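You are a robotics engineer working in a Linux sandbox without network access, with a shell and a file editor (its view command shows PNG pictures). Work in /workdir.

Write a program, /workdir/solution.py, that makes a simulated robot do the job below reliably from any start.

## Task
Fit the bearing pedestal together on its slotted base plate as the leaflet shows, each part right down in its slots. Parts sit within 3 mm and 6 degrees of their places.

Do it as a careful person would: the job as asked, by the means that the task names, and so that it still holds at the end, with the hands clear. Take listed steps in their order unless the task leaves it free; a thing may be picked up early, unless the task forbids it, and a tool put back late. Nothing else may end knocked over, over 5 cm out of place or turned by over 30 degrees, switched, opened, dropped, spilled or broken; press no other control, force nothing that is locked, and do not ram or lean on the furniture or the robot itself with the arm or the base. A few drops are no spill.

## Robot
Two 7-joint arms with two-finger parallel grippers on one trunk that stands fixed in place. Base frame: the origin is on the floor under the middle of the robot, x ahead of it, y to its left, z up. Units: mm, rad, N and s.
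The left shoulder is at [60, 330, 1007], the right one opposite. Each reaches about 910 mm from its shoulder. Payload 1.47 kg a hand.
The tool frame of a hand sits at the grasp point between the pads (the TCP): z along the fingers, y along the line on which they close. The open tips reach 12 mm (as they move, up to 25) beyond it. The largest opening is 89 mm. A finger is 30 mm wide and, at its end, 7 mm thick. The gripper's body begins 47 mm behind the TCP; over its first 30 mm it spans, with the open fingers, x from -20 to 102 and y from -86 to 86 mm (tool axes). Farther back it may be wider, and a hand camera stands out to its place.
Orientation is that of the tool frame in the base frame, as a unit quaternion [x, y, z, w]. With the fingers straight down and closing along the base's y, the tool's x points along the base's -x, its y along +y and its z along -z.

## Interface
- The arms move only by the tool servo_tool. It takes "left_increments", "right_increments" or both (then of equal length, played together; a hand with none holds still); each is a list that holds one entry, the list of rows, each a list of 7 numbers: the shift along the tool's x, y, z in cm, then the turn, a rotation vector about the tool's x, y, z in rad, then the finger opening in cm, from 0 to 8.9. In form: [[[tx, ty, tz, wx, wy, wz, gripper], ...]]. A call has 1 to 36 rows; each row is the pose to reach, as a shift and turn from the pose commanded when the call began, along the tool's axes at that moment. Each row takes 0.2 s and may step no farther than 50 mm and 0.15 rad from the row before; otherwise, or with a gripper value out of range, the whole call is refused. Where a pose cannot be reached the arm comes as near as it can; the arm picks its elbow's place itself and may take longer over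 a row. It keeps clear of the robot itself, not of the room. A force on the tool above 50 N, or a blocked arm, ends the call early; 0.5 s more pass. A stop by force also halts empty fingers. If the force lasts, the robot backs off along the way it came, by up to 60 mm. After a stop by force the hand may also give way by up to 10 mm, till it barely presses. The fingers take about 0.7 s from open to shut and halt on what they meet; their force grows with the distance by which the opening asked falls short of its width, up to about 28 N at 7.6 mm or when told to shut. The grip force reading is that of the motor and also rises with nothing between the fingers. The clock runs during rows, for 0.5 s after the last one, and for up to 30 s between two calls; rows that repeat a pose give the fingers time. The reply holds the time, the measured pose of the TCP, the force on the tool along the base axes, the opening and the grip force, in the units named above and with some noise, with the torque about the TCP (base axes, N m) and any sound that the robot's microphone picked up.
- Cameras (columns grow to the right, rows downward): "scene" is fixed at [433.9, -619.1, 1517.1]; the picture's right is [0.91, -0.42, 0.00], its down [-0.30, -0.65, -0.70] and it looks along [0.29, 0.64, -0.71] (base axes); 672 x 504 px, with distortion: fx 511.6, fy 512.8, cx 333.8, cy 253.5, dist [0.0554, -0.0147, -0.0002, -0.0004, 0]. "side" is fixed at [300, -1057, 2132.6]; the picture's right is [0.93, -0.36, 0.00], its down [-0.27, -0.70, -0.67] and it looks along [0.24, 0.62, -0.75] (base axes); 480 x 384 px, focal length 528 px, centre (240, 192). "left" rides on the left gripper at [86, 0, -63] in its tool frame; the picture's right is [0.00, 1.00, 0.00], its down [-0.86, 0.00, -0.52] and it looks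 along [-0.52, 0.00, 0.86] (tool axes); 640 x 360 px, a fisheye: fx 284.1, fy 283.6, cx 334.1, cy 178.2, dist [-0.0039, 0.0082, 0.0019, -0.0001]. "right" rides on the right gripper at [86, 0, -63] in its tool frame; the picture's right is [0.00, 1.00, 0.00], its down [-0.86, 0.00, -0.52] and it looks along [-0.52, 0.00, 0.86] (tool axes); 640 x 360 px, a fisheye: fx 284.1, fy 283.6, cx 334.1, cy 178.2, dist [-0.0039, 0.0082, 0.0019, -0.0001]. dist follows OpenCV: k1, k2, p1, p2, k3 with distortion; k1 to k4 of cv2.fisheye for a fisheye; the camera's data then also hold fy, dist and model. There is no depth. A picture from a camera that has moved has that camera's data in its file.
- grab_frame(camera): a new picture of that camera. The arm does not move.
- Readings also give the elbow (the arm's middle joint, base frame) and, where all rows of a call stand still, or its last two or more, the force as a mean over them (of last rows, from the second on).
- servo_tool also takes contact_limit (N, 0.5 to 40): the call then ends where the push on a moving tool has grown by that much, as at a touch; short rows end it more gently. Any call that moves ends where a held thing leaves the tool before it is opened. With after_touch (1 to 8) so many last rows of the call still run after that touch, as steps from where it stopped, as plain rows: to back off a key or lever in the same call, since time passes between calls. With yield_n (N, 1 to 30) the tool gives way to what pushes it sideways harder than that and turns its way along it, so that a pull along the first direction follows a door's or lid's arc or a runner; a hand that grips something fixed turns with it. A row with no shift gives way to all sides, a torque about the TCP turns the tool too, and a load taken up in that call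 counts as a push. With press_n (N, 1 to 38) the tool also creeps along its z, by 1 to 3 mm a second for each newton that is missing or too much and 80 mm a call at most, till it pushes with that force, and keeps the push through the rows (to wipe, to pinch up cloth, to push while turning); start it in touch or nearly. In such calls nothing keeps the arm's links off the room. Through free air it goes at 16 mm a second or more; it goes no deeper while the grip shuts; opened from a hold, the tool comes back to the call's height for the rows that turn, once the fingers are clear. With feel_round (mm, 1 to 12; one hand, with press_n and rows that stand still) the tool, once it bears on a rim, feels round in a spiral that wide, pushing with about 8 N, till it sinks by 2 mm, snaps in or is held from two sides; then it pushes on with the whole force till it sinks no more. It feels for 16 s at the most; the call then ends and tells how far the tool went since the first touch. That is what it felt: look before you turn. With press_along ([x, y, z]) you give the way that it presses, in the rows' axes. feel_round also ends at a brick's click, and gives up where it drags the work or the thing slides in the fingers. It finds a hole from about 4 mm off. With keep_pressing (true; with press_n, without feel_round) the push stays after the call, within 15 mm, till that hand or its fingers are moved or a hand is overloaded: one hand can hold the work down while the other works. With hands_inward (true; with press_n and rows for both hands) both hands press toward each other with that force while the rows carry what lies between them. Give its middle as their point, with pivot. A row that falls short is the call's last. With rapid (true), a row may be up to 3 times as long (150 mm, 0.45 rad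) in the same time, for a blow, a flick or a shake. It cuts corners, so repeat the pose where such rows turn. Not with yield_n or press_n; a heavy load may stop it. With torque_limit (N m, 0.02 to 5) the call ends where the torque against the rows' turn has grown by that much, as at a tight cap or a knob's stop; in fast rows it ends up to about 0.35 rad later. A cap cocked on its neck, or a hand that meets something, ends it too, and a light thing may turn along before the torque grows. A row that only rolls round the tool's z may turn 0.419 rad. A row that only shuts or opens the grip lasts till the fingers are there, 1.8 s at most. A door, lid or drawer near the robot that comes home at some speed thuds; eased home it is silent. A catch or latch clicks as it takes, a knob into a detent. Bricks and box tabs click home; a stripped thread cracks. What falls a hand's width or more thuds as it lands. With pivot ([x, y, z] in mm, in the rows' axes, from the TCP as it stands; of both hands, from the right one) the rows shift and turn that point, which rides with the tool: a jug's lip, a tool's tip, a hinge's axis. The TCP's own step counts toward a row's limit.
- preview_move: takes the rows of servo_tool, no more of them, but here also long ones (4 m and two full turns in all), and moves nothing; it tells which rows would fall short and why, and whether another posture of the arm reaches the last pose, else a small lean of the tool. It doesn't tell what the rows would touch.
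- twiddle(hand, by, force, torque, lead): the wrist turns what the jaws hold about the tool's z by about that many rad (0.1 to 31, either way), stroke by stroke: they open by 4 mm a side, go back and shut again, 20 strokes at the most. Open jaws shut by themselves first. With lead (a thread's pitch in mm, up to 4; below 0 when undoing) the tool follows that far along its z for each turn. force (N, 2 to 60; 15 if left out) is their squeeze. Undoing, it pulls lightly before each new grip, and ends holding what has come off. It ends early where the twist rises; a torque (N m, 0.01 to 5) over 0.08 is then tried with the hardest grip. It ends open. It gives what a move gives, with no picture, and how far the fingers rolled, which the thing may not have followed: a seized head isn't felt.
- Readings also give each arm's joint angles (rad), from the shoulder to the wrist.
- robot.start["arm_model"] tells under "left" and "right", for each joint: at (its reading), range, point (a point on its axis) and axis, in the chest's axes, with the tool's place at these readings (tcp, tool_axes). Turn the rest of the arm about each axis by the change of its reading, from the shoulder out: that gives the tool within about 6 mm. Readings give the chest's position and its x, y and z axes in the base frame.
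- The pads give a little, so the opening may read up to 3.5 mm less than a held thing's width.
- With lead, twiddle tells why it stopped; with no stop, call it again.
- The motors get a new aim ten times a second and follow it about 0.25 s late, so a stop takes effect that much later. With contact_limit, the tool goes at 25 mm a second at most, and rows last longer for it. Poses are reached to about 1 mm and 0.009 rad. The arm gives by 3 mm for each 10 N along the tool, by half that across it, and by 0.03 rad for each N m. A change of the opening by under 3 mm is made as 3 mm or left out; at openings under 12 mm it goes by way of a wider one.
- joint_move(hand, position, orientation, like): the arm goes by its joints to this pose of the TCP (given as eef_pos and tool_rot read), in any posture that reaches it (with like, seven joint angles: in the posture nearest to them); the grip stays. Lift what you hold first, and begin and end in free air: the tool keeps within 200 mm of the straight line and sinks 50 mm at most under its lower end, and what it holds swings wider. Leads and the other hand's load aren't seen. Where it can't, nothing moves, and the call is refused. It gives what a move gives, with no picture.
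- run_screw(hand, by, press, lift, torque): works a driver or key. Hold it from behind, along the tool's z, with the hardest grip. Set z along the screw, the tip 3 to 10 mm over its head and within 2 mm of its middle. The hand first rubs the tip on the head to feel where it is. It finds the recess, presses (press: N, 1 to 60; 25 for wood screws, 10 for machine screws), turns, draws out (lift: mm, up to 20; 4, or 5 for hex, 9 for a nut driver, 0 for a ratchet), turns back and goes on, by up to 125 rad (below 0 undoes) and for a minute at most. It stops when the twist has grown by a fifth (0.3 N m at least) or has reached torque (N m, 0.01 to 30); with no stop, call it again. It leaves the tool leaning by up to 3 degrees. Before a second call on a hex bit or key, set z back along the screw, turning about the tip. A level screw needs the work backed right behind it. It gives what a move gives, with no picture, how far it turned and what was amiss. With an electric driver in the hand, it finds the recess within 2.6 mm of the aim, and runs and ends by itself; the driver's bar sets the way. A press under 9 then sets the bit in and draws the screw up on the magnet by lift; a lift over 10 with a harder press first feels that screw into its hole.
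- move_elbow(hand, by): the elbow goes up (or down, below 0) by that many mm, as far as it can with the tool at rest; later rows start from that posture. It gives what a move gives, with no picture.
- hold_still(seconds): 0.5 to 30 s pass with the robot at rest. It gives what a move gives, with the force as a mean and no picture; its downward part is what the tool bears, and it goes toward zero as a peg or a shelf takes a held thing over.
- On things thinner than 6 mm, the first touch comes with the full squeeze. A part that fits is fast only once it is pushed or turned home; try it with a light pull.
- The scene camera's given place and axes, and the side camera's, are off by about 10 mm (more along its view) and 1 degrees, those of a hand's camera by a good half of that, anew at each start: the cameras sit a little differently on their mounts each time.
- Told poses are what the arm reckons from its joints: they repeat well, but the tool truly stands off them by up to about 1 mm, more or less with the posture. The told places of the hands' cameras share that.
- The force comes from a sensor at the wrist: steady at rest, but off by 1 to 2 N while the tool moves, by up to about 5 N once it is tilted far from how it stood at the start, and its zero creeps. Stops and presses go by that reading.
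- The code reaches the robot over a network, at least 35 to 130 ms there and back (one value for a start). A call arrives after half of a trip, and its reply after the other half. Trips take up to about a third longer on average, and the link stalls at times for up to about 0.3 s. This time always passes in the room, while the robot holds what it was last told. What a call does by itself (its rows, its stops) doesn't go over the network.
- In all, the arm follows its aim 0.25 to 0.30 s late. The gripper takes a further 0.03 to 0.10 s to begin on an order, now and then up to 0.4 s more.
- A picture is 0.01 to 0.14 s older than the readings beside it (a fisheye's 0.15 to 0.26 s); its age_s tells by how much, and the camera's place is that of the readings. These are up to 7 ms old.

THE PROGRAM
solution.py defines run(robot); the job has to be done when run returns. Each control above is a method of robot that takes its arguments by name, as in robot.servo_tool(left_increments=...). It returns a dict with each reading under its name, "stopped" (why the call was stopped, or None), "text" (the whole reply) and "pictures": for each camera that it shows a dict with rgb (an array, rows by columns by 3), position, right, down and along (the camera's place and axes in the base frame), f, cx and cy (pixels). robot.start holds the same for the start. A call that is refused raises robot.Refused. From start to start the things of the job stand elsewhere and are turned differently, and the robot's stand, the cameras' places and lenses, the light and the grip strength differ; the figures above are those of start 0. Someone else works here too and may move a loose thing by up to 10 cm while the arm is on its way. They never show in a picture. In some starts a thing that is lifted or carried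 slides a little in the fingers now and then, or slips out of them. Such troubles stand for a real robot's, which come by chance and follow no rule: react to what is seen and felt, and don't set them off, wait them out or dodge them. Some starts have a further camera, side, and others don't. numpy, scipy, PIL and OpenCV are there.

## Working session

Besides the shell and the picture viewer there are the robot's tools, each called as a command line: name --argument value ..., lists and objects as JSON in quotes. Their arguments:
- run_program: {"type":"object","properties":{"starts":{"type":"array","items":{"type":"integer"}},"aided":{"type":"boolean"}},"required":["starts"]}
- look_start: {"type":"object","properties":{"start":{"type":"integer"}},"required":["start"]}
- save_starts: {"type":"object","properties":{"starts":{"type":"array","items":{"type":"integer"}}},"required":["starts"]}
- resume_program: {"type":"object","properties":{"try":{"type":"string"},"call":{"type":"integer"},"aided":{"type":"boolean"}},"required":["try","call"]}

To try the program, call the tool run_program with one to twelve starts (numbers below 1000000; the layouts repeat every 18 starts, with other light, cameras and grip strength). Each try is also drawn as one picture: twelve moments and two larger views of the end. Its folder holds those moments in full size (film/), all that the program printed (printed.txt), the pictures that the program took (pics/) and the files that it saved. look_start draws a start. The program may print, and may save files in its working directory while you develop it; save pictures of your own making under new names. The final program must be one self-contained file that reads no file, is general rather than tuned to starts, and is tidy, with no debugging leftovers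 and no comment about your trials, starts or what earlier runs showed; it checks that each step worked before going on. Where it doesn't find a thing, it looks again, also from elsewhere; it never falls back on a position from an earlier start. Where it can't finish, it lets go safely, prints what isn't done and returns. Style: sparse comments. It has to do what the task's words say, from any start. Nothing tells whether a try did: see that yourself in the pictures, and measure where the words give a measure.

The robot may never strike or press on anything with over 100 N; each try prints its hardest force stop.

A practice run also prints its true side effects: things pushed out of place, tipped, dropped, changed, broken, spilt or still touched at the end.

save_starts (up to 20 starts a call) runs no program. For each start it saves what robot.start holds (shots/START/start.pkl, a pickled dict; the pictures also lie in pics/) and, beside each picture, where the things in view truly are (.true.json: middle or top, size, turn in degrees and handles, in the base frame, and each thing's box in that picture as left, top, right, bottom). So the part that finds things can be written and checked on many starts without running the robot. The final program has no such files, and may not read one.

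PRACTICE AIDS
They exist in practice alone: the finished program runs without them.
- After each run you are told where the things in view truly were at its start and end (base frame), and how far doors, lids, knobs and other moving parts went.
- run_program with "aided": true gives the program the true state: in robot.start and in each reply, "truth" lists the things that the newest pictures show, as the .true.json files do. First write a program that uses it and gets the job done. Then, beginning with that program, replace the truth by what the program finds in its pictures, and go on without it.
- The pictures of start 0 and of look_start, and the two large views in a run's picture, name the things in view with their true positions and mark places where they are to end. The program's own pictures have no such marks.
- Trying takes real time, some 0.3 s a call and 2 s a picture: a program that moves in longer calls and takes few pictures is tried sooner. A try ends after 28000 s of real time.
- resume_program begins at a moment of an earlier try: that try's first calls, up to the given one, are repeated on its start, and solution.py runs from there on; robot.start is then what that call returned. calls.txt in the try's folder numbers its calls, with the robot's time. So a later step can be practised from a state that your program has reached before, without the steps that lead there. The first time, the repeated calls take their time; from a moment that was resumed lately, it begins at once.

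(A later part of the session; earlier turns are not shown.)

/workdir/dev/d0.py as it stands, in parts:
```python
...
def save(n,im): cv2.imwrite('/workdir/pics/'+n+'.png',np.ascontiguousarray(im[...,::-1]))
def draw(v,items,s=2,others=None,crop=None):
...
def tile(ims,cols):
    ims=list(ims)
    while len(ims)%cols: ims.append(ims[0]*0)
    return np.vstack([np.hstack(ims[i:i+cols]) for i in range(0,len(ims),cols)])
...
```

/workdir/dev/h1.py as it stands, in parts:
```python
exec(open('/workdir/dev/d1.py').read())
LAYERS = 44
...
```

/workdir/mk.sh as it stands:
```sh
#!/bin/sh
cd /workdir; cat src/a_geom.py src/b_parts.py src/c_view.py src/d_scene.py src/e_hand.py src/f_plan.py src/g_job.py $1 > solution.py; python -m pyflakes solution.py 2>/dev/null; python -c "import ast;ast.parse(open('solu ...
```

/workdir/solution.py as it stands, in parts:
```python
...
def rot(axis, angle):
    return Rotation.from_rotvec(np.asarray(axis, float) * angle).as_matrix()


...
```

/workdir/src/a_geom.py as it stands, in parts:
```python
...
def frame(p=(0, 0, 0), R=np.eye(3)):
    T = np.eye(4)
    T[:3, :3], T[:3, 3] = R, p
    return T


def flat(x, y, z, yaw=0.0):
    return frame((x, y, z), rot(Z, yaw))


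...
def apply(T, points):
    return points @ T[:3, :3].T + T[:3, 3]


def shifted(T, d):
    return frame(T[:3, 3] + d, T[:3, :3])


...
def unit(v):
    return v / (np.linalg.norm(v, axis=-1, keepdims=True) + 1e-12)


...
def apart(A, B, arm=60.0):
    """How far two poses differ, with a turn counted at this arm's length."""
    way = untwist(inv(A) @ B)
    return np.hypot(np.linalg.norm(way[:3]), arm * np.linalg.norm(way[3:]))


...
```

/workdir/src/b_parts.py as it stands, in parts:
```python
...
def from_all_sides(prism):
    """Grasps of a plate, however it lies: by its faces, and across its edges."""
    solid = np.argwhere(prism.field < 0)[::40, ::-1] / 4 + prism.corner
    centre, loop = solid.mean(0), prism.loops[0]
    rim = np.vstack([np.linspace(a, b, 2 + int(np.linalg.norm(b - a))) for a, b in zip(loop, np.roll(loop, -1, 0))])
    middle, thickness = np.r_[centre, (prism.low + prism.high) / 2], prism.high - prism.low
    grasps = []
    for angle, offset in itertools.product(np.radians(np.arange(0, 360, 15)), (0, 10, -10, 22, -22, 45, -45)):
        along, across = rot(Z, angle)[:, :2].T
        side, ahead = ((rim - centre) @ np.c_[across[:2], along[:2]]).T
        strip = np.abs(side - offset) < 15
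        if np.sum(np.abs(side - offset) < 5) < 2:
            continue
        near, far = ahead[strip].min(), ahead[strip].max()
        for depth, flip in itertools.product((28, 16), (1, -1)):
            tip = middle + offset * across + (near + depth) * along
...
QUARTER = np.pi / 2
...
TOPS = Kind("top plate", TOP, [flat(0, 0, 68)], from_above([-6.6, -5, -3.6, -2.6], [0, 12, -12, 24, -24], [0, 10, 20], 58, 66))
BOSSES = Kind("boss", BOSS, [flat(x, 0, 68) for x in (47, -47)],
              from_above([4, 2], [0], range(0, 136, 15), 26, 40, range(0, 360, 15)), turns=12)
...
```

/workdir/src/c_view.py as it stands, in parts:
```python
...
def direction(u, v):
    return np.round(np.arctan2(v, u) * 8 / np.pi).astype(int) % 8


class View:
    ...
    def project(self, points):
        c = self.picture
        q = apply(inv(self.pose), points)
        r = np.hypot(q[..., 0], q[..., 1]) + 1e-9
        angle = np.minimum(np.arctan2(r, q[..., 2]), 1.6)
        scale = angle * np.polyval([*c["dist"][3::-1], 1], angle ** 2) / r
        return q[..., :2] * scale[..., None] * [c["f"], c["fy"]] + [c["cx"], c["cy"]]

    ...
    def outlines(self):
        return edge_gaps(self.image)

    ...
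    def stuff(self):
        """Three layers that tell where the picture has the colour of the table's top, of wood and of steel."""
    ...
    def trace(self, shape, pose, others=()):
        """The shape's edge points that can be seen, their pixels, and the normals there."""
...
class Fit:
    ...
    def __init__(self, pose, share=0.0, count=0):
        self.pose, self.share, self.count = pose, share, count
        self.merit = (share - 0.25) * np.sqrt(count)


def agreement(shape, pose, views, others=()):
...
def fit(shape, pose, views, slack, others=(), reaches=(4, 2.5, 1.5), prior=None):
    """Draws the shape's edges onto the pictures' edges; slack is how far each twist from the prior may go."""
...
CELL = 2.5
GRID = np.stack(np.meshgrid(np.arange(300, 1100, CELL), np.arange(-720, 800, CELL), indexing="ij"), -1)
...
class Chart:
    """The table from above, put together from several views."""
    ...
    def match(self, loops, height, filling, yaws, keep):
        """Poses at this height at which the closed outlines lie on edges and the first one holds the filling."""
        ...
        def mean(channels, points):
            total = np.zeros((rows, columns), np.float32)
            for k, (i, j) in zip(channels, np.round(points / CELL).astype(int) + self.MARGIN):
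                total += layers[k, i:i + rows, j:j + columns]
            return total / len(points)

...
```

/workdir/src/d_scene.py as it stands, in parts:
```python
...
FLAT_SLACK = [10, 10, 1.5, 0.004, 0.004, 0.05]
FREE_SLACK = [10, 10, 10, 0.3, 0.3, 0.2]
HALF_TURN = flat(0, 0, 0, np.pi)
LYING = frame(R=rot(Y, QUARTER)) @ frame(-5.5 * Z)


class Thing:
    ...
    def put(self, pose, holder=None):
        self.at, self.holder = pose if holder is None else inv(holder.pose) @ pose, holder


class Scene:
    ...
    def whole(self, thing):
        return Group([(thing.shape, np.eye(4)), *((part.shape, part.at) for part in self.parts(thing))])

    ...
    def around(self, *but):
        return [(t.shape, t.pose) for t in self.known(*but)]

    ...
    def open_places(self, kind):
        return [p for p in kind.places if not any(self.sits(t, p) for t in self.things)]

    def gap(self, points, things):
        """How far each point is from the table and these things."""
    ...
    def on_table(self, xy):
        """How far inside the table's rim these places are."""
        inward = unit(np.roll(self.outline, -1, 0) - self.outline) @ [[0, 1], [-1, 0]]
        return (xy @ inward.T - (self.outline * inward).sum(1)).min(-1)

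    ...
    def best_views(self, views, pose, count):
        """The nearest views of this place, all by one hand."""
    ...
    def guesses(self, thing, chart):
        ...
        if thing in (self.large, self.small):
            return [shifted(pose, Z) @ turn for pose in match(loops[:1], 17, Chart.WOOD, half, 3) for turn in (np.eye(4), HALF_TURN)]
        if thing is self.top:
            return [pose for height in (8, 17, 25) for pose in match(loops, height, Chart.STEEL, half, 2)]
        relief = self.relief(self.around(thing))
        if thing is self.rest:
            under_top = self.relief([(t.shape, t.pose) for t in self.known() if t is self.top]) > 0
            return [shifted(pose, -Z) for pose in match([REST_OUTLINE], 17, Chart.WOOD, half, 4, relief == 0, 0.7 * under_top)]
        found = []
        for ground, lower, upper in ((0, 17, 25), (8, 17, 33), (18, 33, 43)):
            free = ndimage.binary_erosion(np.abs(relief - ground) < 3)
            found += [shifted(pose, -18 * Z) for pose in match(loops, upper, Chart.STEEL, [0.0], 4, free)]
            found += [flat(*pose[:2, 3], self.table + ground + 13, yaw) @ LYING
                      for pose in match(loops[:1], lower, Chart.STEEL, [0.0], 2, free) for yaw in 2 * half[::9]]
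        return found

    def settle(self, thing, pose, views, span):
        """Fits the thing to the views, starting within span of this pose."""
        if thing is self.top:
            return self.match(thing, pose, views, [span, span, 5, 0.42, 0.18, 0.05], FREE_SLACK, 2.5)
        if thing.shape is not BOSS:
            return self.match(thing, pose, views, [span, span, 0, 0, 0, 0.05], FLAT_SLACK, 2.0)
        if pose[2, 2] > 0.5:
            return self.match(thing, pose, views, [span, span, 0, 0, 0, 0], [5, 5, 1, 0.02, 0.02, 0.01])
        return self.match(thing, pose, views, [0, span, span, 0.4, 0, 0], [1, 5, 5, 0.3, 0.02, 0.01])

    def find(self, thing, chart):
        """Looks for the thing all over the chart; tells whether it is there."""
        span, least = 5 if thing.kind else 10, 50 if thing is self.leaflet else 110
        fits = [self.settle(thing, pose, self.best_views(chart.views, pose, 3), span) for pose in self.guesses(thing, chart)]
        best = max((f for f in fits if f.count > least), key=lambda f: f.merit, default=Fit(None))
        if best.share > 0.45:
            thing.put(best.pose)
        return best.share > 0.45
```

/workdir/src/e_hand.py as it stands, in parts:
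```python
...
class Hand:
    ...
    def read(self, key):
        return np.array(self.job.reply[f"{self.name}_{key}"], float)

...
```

```bash
cd /workdir; python - <<'E'
s=open('src/b_parts.py').read()
s=s.replace("(0, 10, -10, 22, -22, 45, -45)","(0, 8, -8, 16, -16, 28, -28, 50, -50)")
open('src/b_parts.py','w').write(s)

s=open('src/c_view.py').read()
s+='''

class Traces:
    """The places above the table at which several views agree on edges of steel that no known thing accounts for."""
    LAYERS = 46

    def __init__(self, views, scene):
        self.corner = np.r_[GRID[0, 0], scene.table + CELL]
        inside = scene.on_table(GRID) > 5
        total, seen = np.zeros((2, *inside.shape, self.LAYERS), np.float32)
        for view in views:
            layers = self.strange(view, scene)
            for k in range(self.LAYERS):
                points = np.c_[GRID[inside], np.full(inside.sum(), self.corner[2] + k * CELL)]
                i = np.clip(view.project(points) + 0.5, 0, [view.width - 1, view.height - 1]).astype(int)
                weight = 1 / (1 + (((points - view.pose[:3, 3]) ** 2).sum(1) / 450 ** 2) ** 2)
                strange, telling = layers[i[:, 1], i[:, 0]].T * weight
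                total[inside, k] += strange
                seen[inside, k] += telling
        self.field = (total / (seen + 0.7)) ** 3
        voxels = np.argwhere(self.field > 0.03)
        self.field[tuple(voxels[scene.gap(self.corner + voxels * CELL, scene.known()) < 1].T)] = 0

    @staticmethod
    def strange(view, scene):
        """Two layers: how near each pixel is to such an edge, and whether the view can tell."""
        edges, known = view.outlines == 0, np.zeros(view.outlines.shape, np.uint8)
        telling = np.uint8(view.mask == 2)
        for thing in scene.known():
            _, uv, normal = view.trace(thing.shape, thing.pose, scene.around(thing))
            for p, n in zip(uv, normal):
                a, b = (np.round(p + s * n[::-1] * [1, -1]).astype(int).tolist() for s in (3, -3))
                cv2.line(known[direction(*n)], a, b, 1, 4)
            if thing is scene.leaflet:
                corners = view.project(apply(thing.pose, thing.shape.points)).round().astype(np.int32)
                cv2.fillConvexPoly(telling, cv2.convexHull(corners), 0)
        steel = ndimage.binary_dilation(ndimage.binary_opening(view.stuff[..., 2]), iterations=2)
        strange = edges.any(0) & ~(edges & (known > 0)).any(0) & steel
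        gaps = cv2.distanceTransform(np.uint8(~strange), cv2.DIST_L2, 3)
        return np.dstack([np.exp(-0.5 * (gaps / 1.4) ** 2) * telling, telling])

    def score(self, field, points, R, p):
        scores = []
        for some in np.array_split(np.arange(len(p)), 1 + len(p) // 5000):
            i = ((points @ R[some].transpose(0, 2, 1) + p[some, None] - self.corner) / CELL + 0.5).astype(np.int32)
            sunk, i = i[..., 2] < -1, np.clip(i, 0, np.array(field.shape) - 1)
            scores.append((field[i[..., 0], i[..., 1], i[..., 2]] - sunk).mean(1))
        return np.concatenate(scores)

    def hunt(self, shape, keep=14, seeds=300000):
        """Poses, however tilted, that lay a plate's rim on the traces: drawn through three of them, then climbed."""
        rng, axes, size = np.random.default_rng(0), shape.prisms[0].place[:3, :3], np.linalg.norm(shape.half)
        rim = rng.permutation(shape.points[np.abs(shape.edges[:, 3:6] @ axes[:, 2]) < 0.5])[:80] - shape.middle
        strongest = np.argpartition(self.field.ravel(), -3000)[-3000:]
        cloud = self.corner + np.transpose(np.unravel_index(strongest, self.field.shape)) * CELL
        near = cKDTree(cloud).query_ball_point(cloud, size)
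        counts, near = np.array([len(n) for n in near]), np.concatenate(near)
        first = rng.integers(len(cloud), size=seeds)
        a, b = (cloud[near[np.cumsum(counts)[first] - 1 - rng.integers(counts[first])]] - cloud[first]
                + rng.normal(0, 0.5, (seeds, 3)) for _ in range(2))
        normal = unit(np.cross(a, b))
        along = unit(np.cross(normal, rng.normal(size=(seeds, 3))))
        R = np.stack([along, np.cross(normal, along), normal], 2) @ axes.T
        p = cloud[first] - (R @ rim[rng.integers(len(rim), size=seeds), :, None])[..., 0]
        soft = ndimage.gaussian_filter(ndimage.maximum_filter(self.field, 3), 1.0)
        arms = np.linalg.norm(shape.half * (1 - np.eye(3)), axis=1) / 1.3
        for field, count, scales in ((soft, 2500, np.geomspace(5, 2, 75)), (self.field, 1000, np.geomspace(2.5, 0.6, 150))):
            best = np.argsort(-self.score(field, rim[:40], R, p))[:count]
            R, p = R[best], p[best]
            values = self.score(field, rim, R, p)
            for scale in scales:
                step = rng.normal(0, scale, (count, 6)) * (rng.random((count, 6)) < 0.5)
                turned, moved = R @ Rotation.from_rotvec(step[:, 3:] / arms).as_matrix(), p + (R @ step[:, :3, None])[..., 0]
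                tried = self.score(field, rim, turned, moved)
                better = tried > values
                R[better], p[better], values[better] = turned[better], moved[better], tried[better]
        found = []
        for i in np.argsort(-values):
            if len(found) < keep and all(apart(frame(p[i], R[i]), other, size) > 12 for other in found):
                found.append(frame(p[i], R[i]))
        return [pose @ frame(-shape.middle) for pose in found]
'''
open('src/c_view.py','w').write(s)

s=open('src/d_scene.py').read()
s=s.replace('''LYING = frame(R=rot(Y, QUARTER)) @ frame(-5.5 * Z)
''','''LYING = frame(R=rot(Y, QUARTER)) @ frame(-5.5 * Z)
OVERTURNED = frame(R=rot(X, np.pi))
''')
old=s[s.index("        found = []\n        for ground"):]
new='''        found = []
        for ground, lower, upper in ((0, 17, 25), (8, 17, 33), (18, 33, 43), (76, 94, 101)):
            free = ndimage.binary_erosion(np.abs(relief - ground) < 3)
            if free.any():
                found += [shifted(pose, -18 * Z) for pose in match(loops, upper, Chart.STEEL, [0.0], 4, free)]
                for pose in match(loops[:1], lower, Chart.STEEL, [0.0], 2, free):
                    found.append(flat(*pose[:2, 3], self.table + ground + 18) @ OVERTURNED)
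                    found += [flat(*pose[:2, 3], self.table + ground + 13, yaw) @ LYING for yaw in 2 * half[::9]]
        return found

    def settle(self, thing, pose, views, span):
        """Fits the thing to the views, starting within span of this pose."""
        if thing.kind is None:
            return self.match(thing, pose, views, [span, span, 0, 0, 0, 0.05], FLAT_SLACK, 2.0)
        if thing.kind is TOPS:
            return self.match(thing, pose, views, [span, span, 5, 0.42, 0.18, 0.05], FREE_SLACK, 2.5)
        if thing.kind is not BOSSES:
            return self.match(thing, pose, views, [span, 2.5, span, 0, 0.05, 0], FREE_SLACK, 2.5)
        if abs(pose[2, 2]) > 0.5:
            return self.match(thing, pose, views, [span, span, 0, 0, 0, 0], [5, 5, 1, 0.02, 0.02, 0.01])
        return self.match(thing, pose, views, [0, span, span, 0.4, 0, 0], [1, 5, 5, 0.3, 0.02, 0.01])

    def candidates(self, thing, chart):
        """The places all over the chart at which the thing may be, the likeliest first."""
        fits = []
        if thing.kind in (None, TOPS, BOSSES):
            fits = [self.settle(thing, pose, self.best_views(chart.views, pose, 3), 5 if thing.kind else 10)
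                    for pose in self.guesses(thing, chart)]
        if thing.kind and not any(f.sure for f in fits):
            fits += [fit(thing.shape, pose, self.best_views(chart.views, pose, 3), FREE_SLACK, self.around(thing))
                     for pose in Traces(chart.views, self).hunt(thing.shape)]
        return sorted((f for f in fits if f.share > 0.35 and self.has_room(thing, f.pose)), key=lambda f: -f.merit)

    def has_room(self, thing, pose):
        return thing.kind is None or np.mean(self.gap(apply(pose, thing.shape.points), self.known(thing)) < -1.5) < 0.2

    def adopt(self, thing, pose):
        """Takes the thing to be at this pose; a part that stands in a place on the base plate counts as fitted."""
        if thing.kind is TOPS and pose[2, 2] < 0:
            pose = pose @ frame(-8 * Z) @ OVERTURNED
        thing.put(pose)
        for place in self.open_places(thing.kind) if thing.kind and self.base.at is not None else ():
            goal = self.base.pose @ place
            if min(apart(goal @ turn, pose, 0 if thing.kind is BOSSES else 30) for turn in thing.kind.turns) < 2.2:
                thing.at, thing.holder = place, self.base
'''
s=s.replace(old,new)
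open('src/d_scene.py','w').write(s)

s=open('src/c_view.py').read()
s=s.replace('''        self.merit = (share - 0.25) * np.sqrt(count)
''','''        self.merit = (share - 0.25) * np.sqrt(count)
        self.sure = share > 0.62 and count > 110
''')
open('src/c_view.py','w').write(s)
E
cat > dev/t2.py <<'E'
exec(open('/workdir/dev/d1.py').read())
# shares of things at their believed poses in overview views
for run in sys.argv[1:]:
    j,V=replay(run); big=[v for v in V if v.opening>80]
    groups=[]; 
    for v in big:
        if groups and v.n-groups[-1][-1].n<8: groups[-1].append(v)
        else: groups.append([v])
    for g in groups:
        nxt=[v for v in V if v.n>g[-1].n]
        if not nxt or len(g)<8: continue
        S=restore(j,nxt[0])
        if len(g)>=16 and g[0].n<10: g=g[:4]+g[8:12]
        for h in j.hands: h.mount=[v for v in pickle.loads(pickle.dumps([0]))] and h.mount
        out=[]
        for t in S.known():
            f=agreement(t.shape,t.pose,S.best_views(g,t.pose,3),S.around(t)); out.append(f"{t.name[:3]}{'*' if t.holder is S.base else ''} {f.share:.2f}/{f.count}")
        print(run,g[0].n,' '.join(out))
E
python dev/t2.py 016_start16 017_start0 017_start10 017_start13 017_start17 017_start3 017_start1
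```

```text
Traceback (most recent call last):
  File "/workdir/dev/t2.py", line 4, in <module>
    j,V=replay(run); big=[v for v in V if v.opening>80]
        ~~~~~~^^^^^
  File "<string>", line 8, in replay
FileNotFoundError: [Errno 2] No such file or directory: '/workdir/runs/016_start16/views.pkl'
```

```bash
cd /workdir; python dev/t2.py 017_start0 017_start10 017_start13 017_start17 017_start3 017_start1
```

```text
017_start0 4 lea 0.90/63 bas 0.71/1549 lar 0.76/709 sma 0.89/442 top 0.68/1054 pla 0.73/818 bos 0.68/204 bos 0.54/155 web 0.69/629 web 0.71/928 lug 0.69/346 lug 0.73/318 rib 0.80/612 rib 0.79/499 gus 0.77/232 gus 0.87/197 gus 0.71/297 gus 0.77/262
017_start10 4 lea 0.96/90 bas 0.85/1855 lar 0.74/763 sma 0.81/600 top 0.84/1136 pla 0.63/494 bos 0.85/205 bos 0.73/201 web 0.81/612 web 0.77/902 lug 0.84/348 lug 0.70/353 rib 0.73/678 rib 0.75/676 gus 0.64/297 gus 0.87/247 gus 0.71/297 gus 0.79/199
017_start10 127 lea 0.97/90 bas 0.82/1864 lar 0.75/778 sma 0.80/599 top 0.82/1076 pla 0.82/888 bos 0.74/203 bos 0.75/202 web 0.79/953 web 0.72/944 lug 0.81/357 lug 0.73/358 rib 0.73/678 rib 0.79/676 gus 0.63/297 gus 0.87/247 gus 0.73/297 gus 0.77/201
017_start13 4 lea 0.98/86 bas 0.85/1712 lar 0.80/693 sma 0.78/560 top 0.76/1106 pla 0.76/682 bos 0.87/202 bos 0.87/205 web 0.83/952 web 0.80/943 lug 0.77/338 lug 0.77/335 rib 0.66/666 rib 0.73/670 gus 0.68/297 gus 0.81/262 gus 0.65/248 gus 0.77/255
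017_start13 113 lea 0.95/85 bas 0.85/1804 lar 0.79/695 sma 0.78/555 top 0.82/1106 pla 0.79/694 bos 0.81/197 bos 0.86/203 web 0.81/951 web 0.79/943 lug 0.81/338 lug 0.75/335 rib 0.73/666 rib 0.71/670 gus 0.71/297 gus 0.82/262 gus 0.68/241 gus 0.76/254
017_start17 4 lea 0.85/189 bas 0.81/1761 lar 0.84/619 sma 0.82/617 top 0.82/726 pla 0.80/837 bos 0.85/202 bos 0.81/202 web 0.81/840 web 0.70/906 lug 0.66/352 lug 0.75/322 rib 0.77/608 rib 0.80/617 gus 0.79/262 gus 0.82/282 gus 0.79/262 gus 0.68/282
017_start3 4 lea 0.87/146 bas 0.82/1869 lar 0.73/820 sma 0.85/557 top 0.76/969 pla 0.76/489 bos 0.79/201 bos 0.73/201 web 0.75/837 web 0.70/927 lug 0.81/361 lug 0.81/356 rib 0.74/624 rib 0.72/662 gus 0.75/166 gus 0.85/197 gus 0.72/257 gus 0.85/206
017_start1 4 lea 0.89/149 bas 0.81/1511 lar 0.73/703 sma 0.16/523 top 0.74/1179 pla 0.85/527 bos 0.84/200 bos 0.58/201 web 0.73/917 web 0.74/916 lug 0.71/364 lug 0.67/362 rib 0.27/618 rib 0.31/636 gus 0.27/297 gus 0.21/242 gus 0.19/297 gus 0.25/133
```

```bash
cd /workdir; head -20 runs/017_start1/log.txt; cat > dev/t3.py <<'E'
exec(open('/workdir/dev/d1.py').read())
j,V=replay('017_start1'); print([(v.n,v.name) for v in V])
S=restore(j,V[16])
for v in V[:16]:
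    f=agreement(S.whole(S.small),S.small.pose,[v],S.around(S.small)); print(v.n,v.name,round(f.share,2),f.count)
save('v1',tile([draw(v,[(S.whole(S.small),S.small.pose)],1) for v in V[8:16]],2))
E
python dev/t3.py
```

```text
[33] calibrate -> left 4 [ 2.18 -4.41  8.63 -0.31 -0.16  0.39]
[67] calibrate -> right 4 [ 5.12 -1.08 -8.27  0.48 -0.05 -0.27]
[67] review -> 
      leaflet [824.8 136.8 740.9] yaw 2.3 up [-0.  0.] 
      base plate [596.3 171.1 747.9] yaw 84.3 up [-0.  -0.1] 
      large board [658.8 451.5 757.2] yaw -95.7 up [-0.  0.] 
      small board [ 685.6 -146.   757.2] yaw -91.3 up [-0.1 -0.1] 
      top plate [566.6 277.3 761.3] yaw 89.9 up [ 3.8 -0.5] 
      plate rest [490.9 414.3 755.1] yaw 89.5 up [-0. -0.] 
      boss [744.9 148.4 747.7] yaw -0.0 up [0. 0.] 
      boss [627.4  74.9 755.2] yaw 0.0 up [-0.   0.1]
[67] park boss
[67] take_hold left boss [627.4  74.9 755.2] yaw 0.0 up [-0.   0.1] grasp [ 0.   0.  28.4] 0.00 goal [540. -80. 747.] yaw 120.0 up [0. 0.]
[74]     locate boss 0.97 65 [-0.61 -1.07  0.19 -0.04 -0.01 -0.  ]
[77] take_hold -> True 24.00 [ 0.13 -0.01  0.05  0.03 -0.12  0.04] [-0.1 -0.2 -0.1]
[84]     held 0.82 45 [-0.26  0.03  0.27  0.01 -0.05 -0.  ]
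[86]   !! servo_tool stopped in row 14 (left hand): the force on the tool changed by as much as was asked; the commanded pose now lies on the row's line, as far along as the tool got []
[88] park top plate
[88] take_hold left top plate [566.6 277.3 761.3] yaw 89.9 up [ 3.8 -0.5] grasp [ 0.  0. 14.] 0.00 goal [520. 620. 748.] yaw -120.0 up [0. 0.]
[94]     locate top plate 0.84 337 [ 0.04  0.55 -0.4   0.44 -0.16  0.  ]
[(4, 'left'), (8, 'left'), (11, 'left'), (14, 'left'), (18, 'left'), (23, 'left'), (28, 'left'), (33, 'left'), (38, 'right'), (42, 'right'), (45, 'right'), (48, 'right'), (52, 'right'), (57, 'right'), (62, 'right'), (67, 'right'), (74, 'left'), (84, 'left'), (94, 'left'), (104, 'left'), (110, 'left')]
4 left 0.64 841
8 left 0.75 506
11 left 0.45 912
14 left 0.7 875
18 left 0.65 736
23 left 0.75 699
28 left 0.47 444
33 left 0.0 0
38 right 0.11 550
42 right 0.1 974
45 right 0.35 790
48 right 0.32 914
52 right 0.5 34
57 right 0.48 729
62 right 0.0 0
67 right 0.15 632
```

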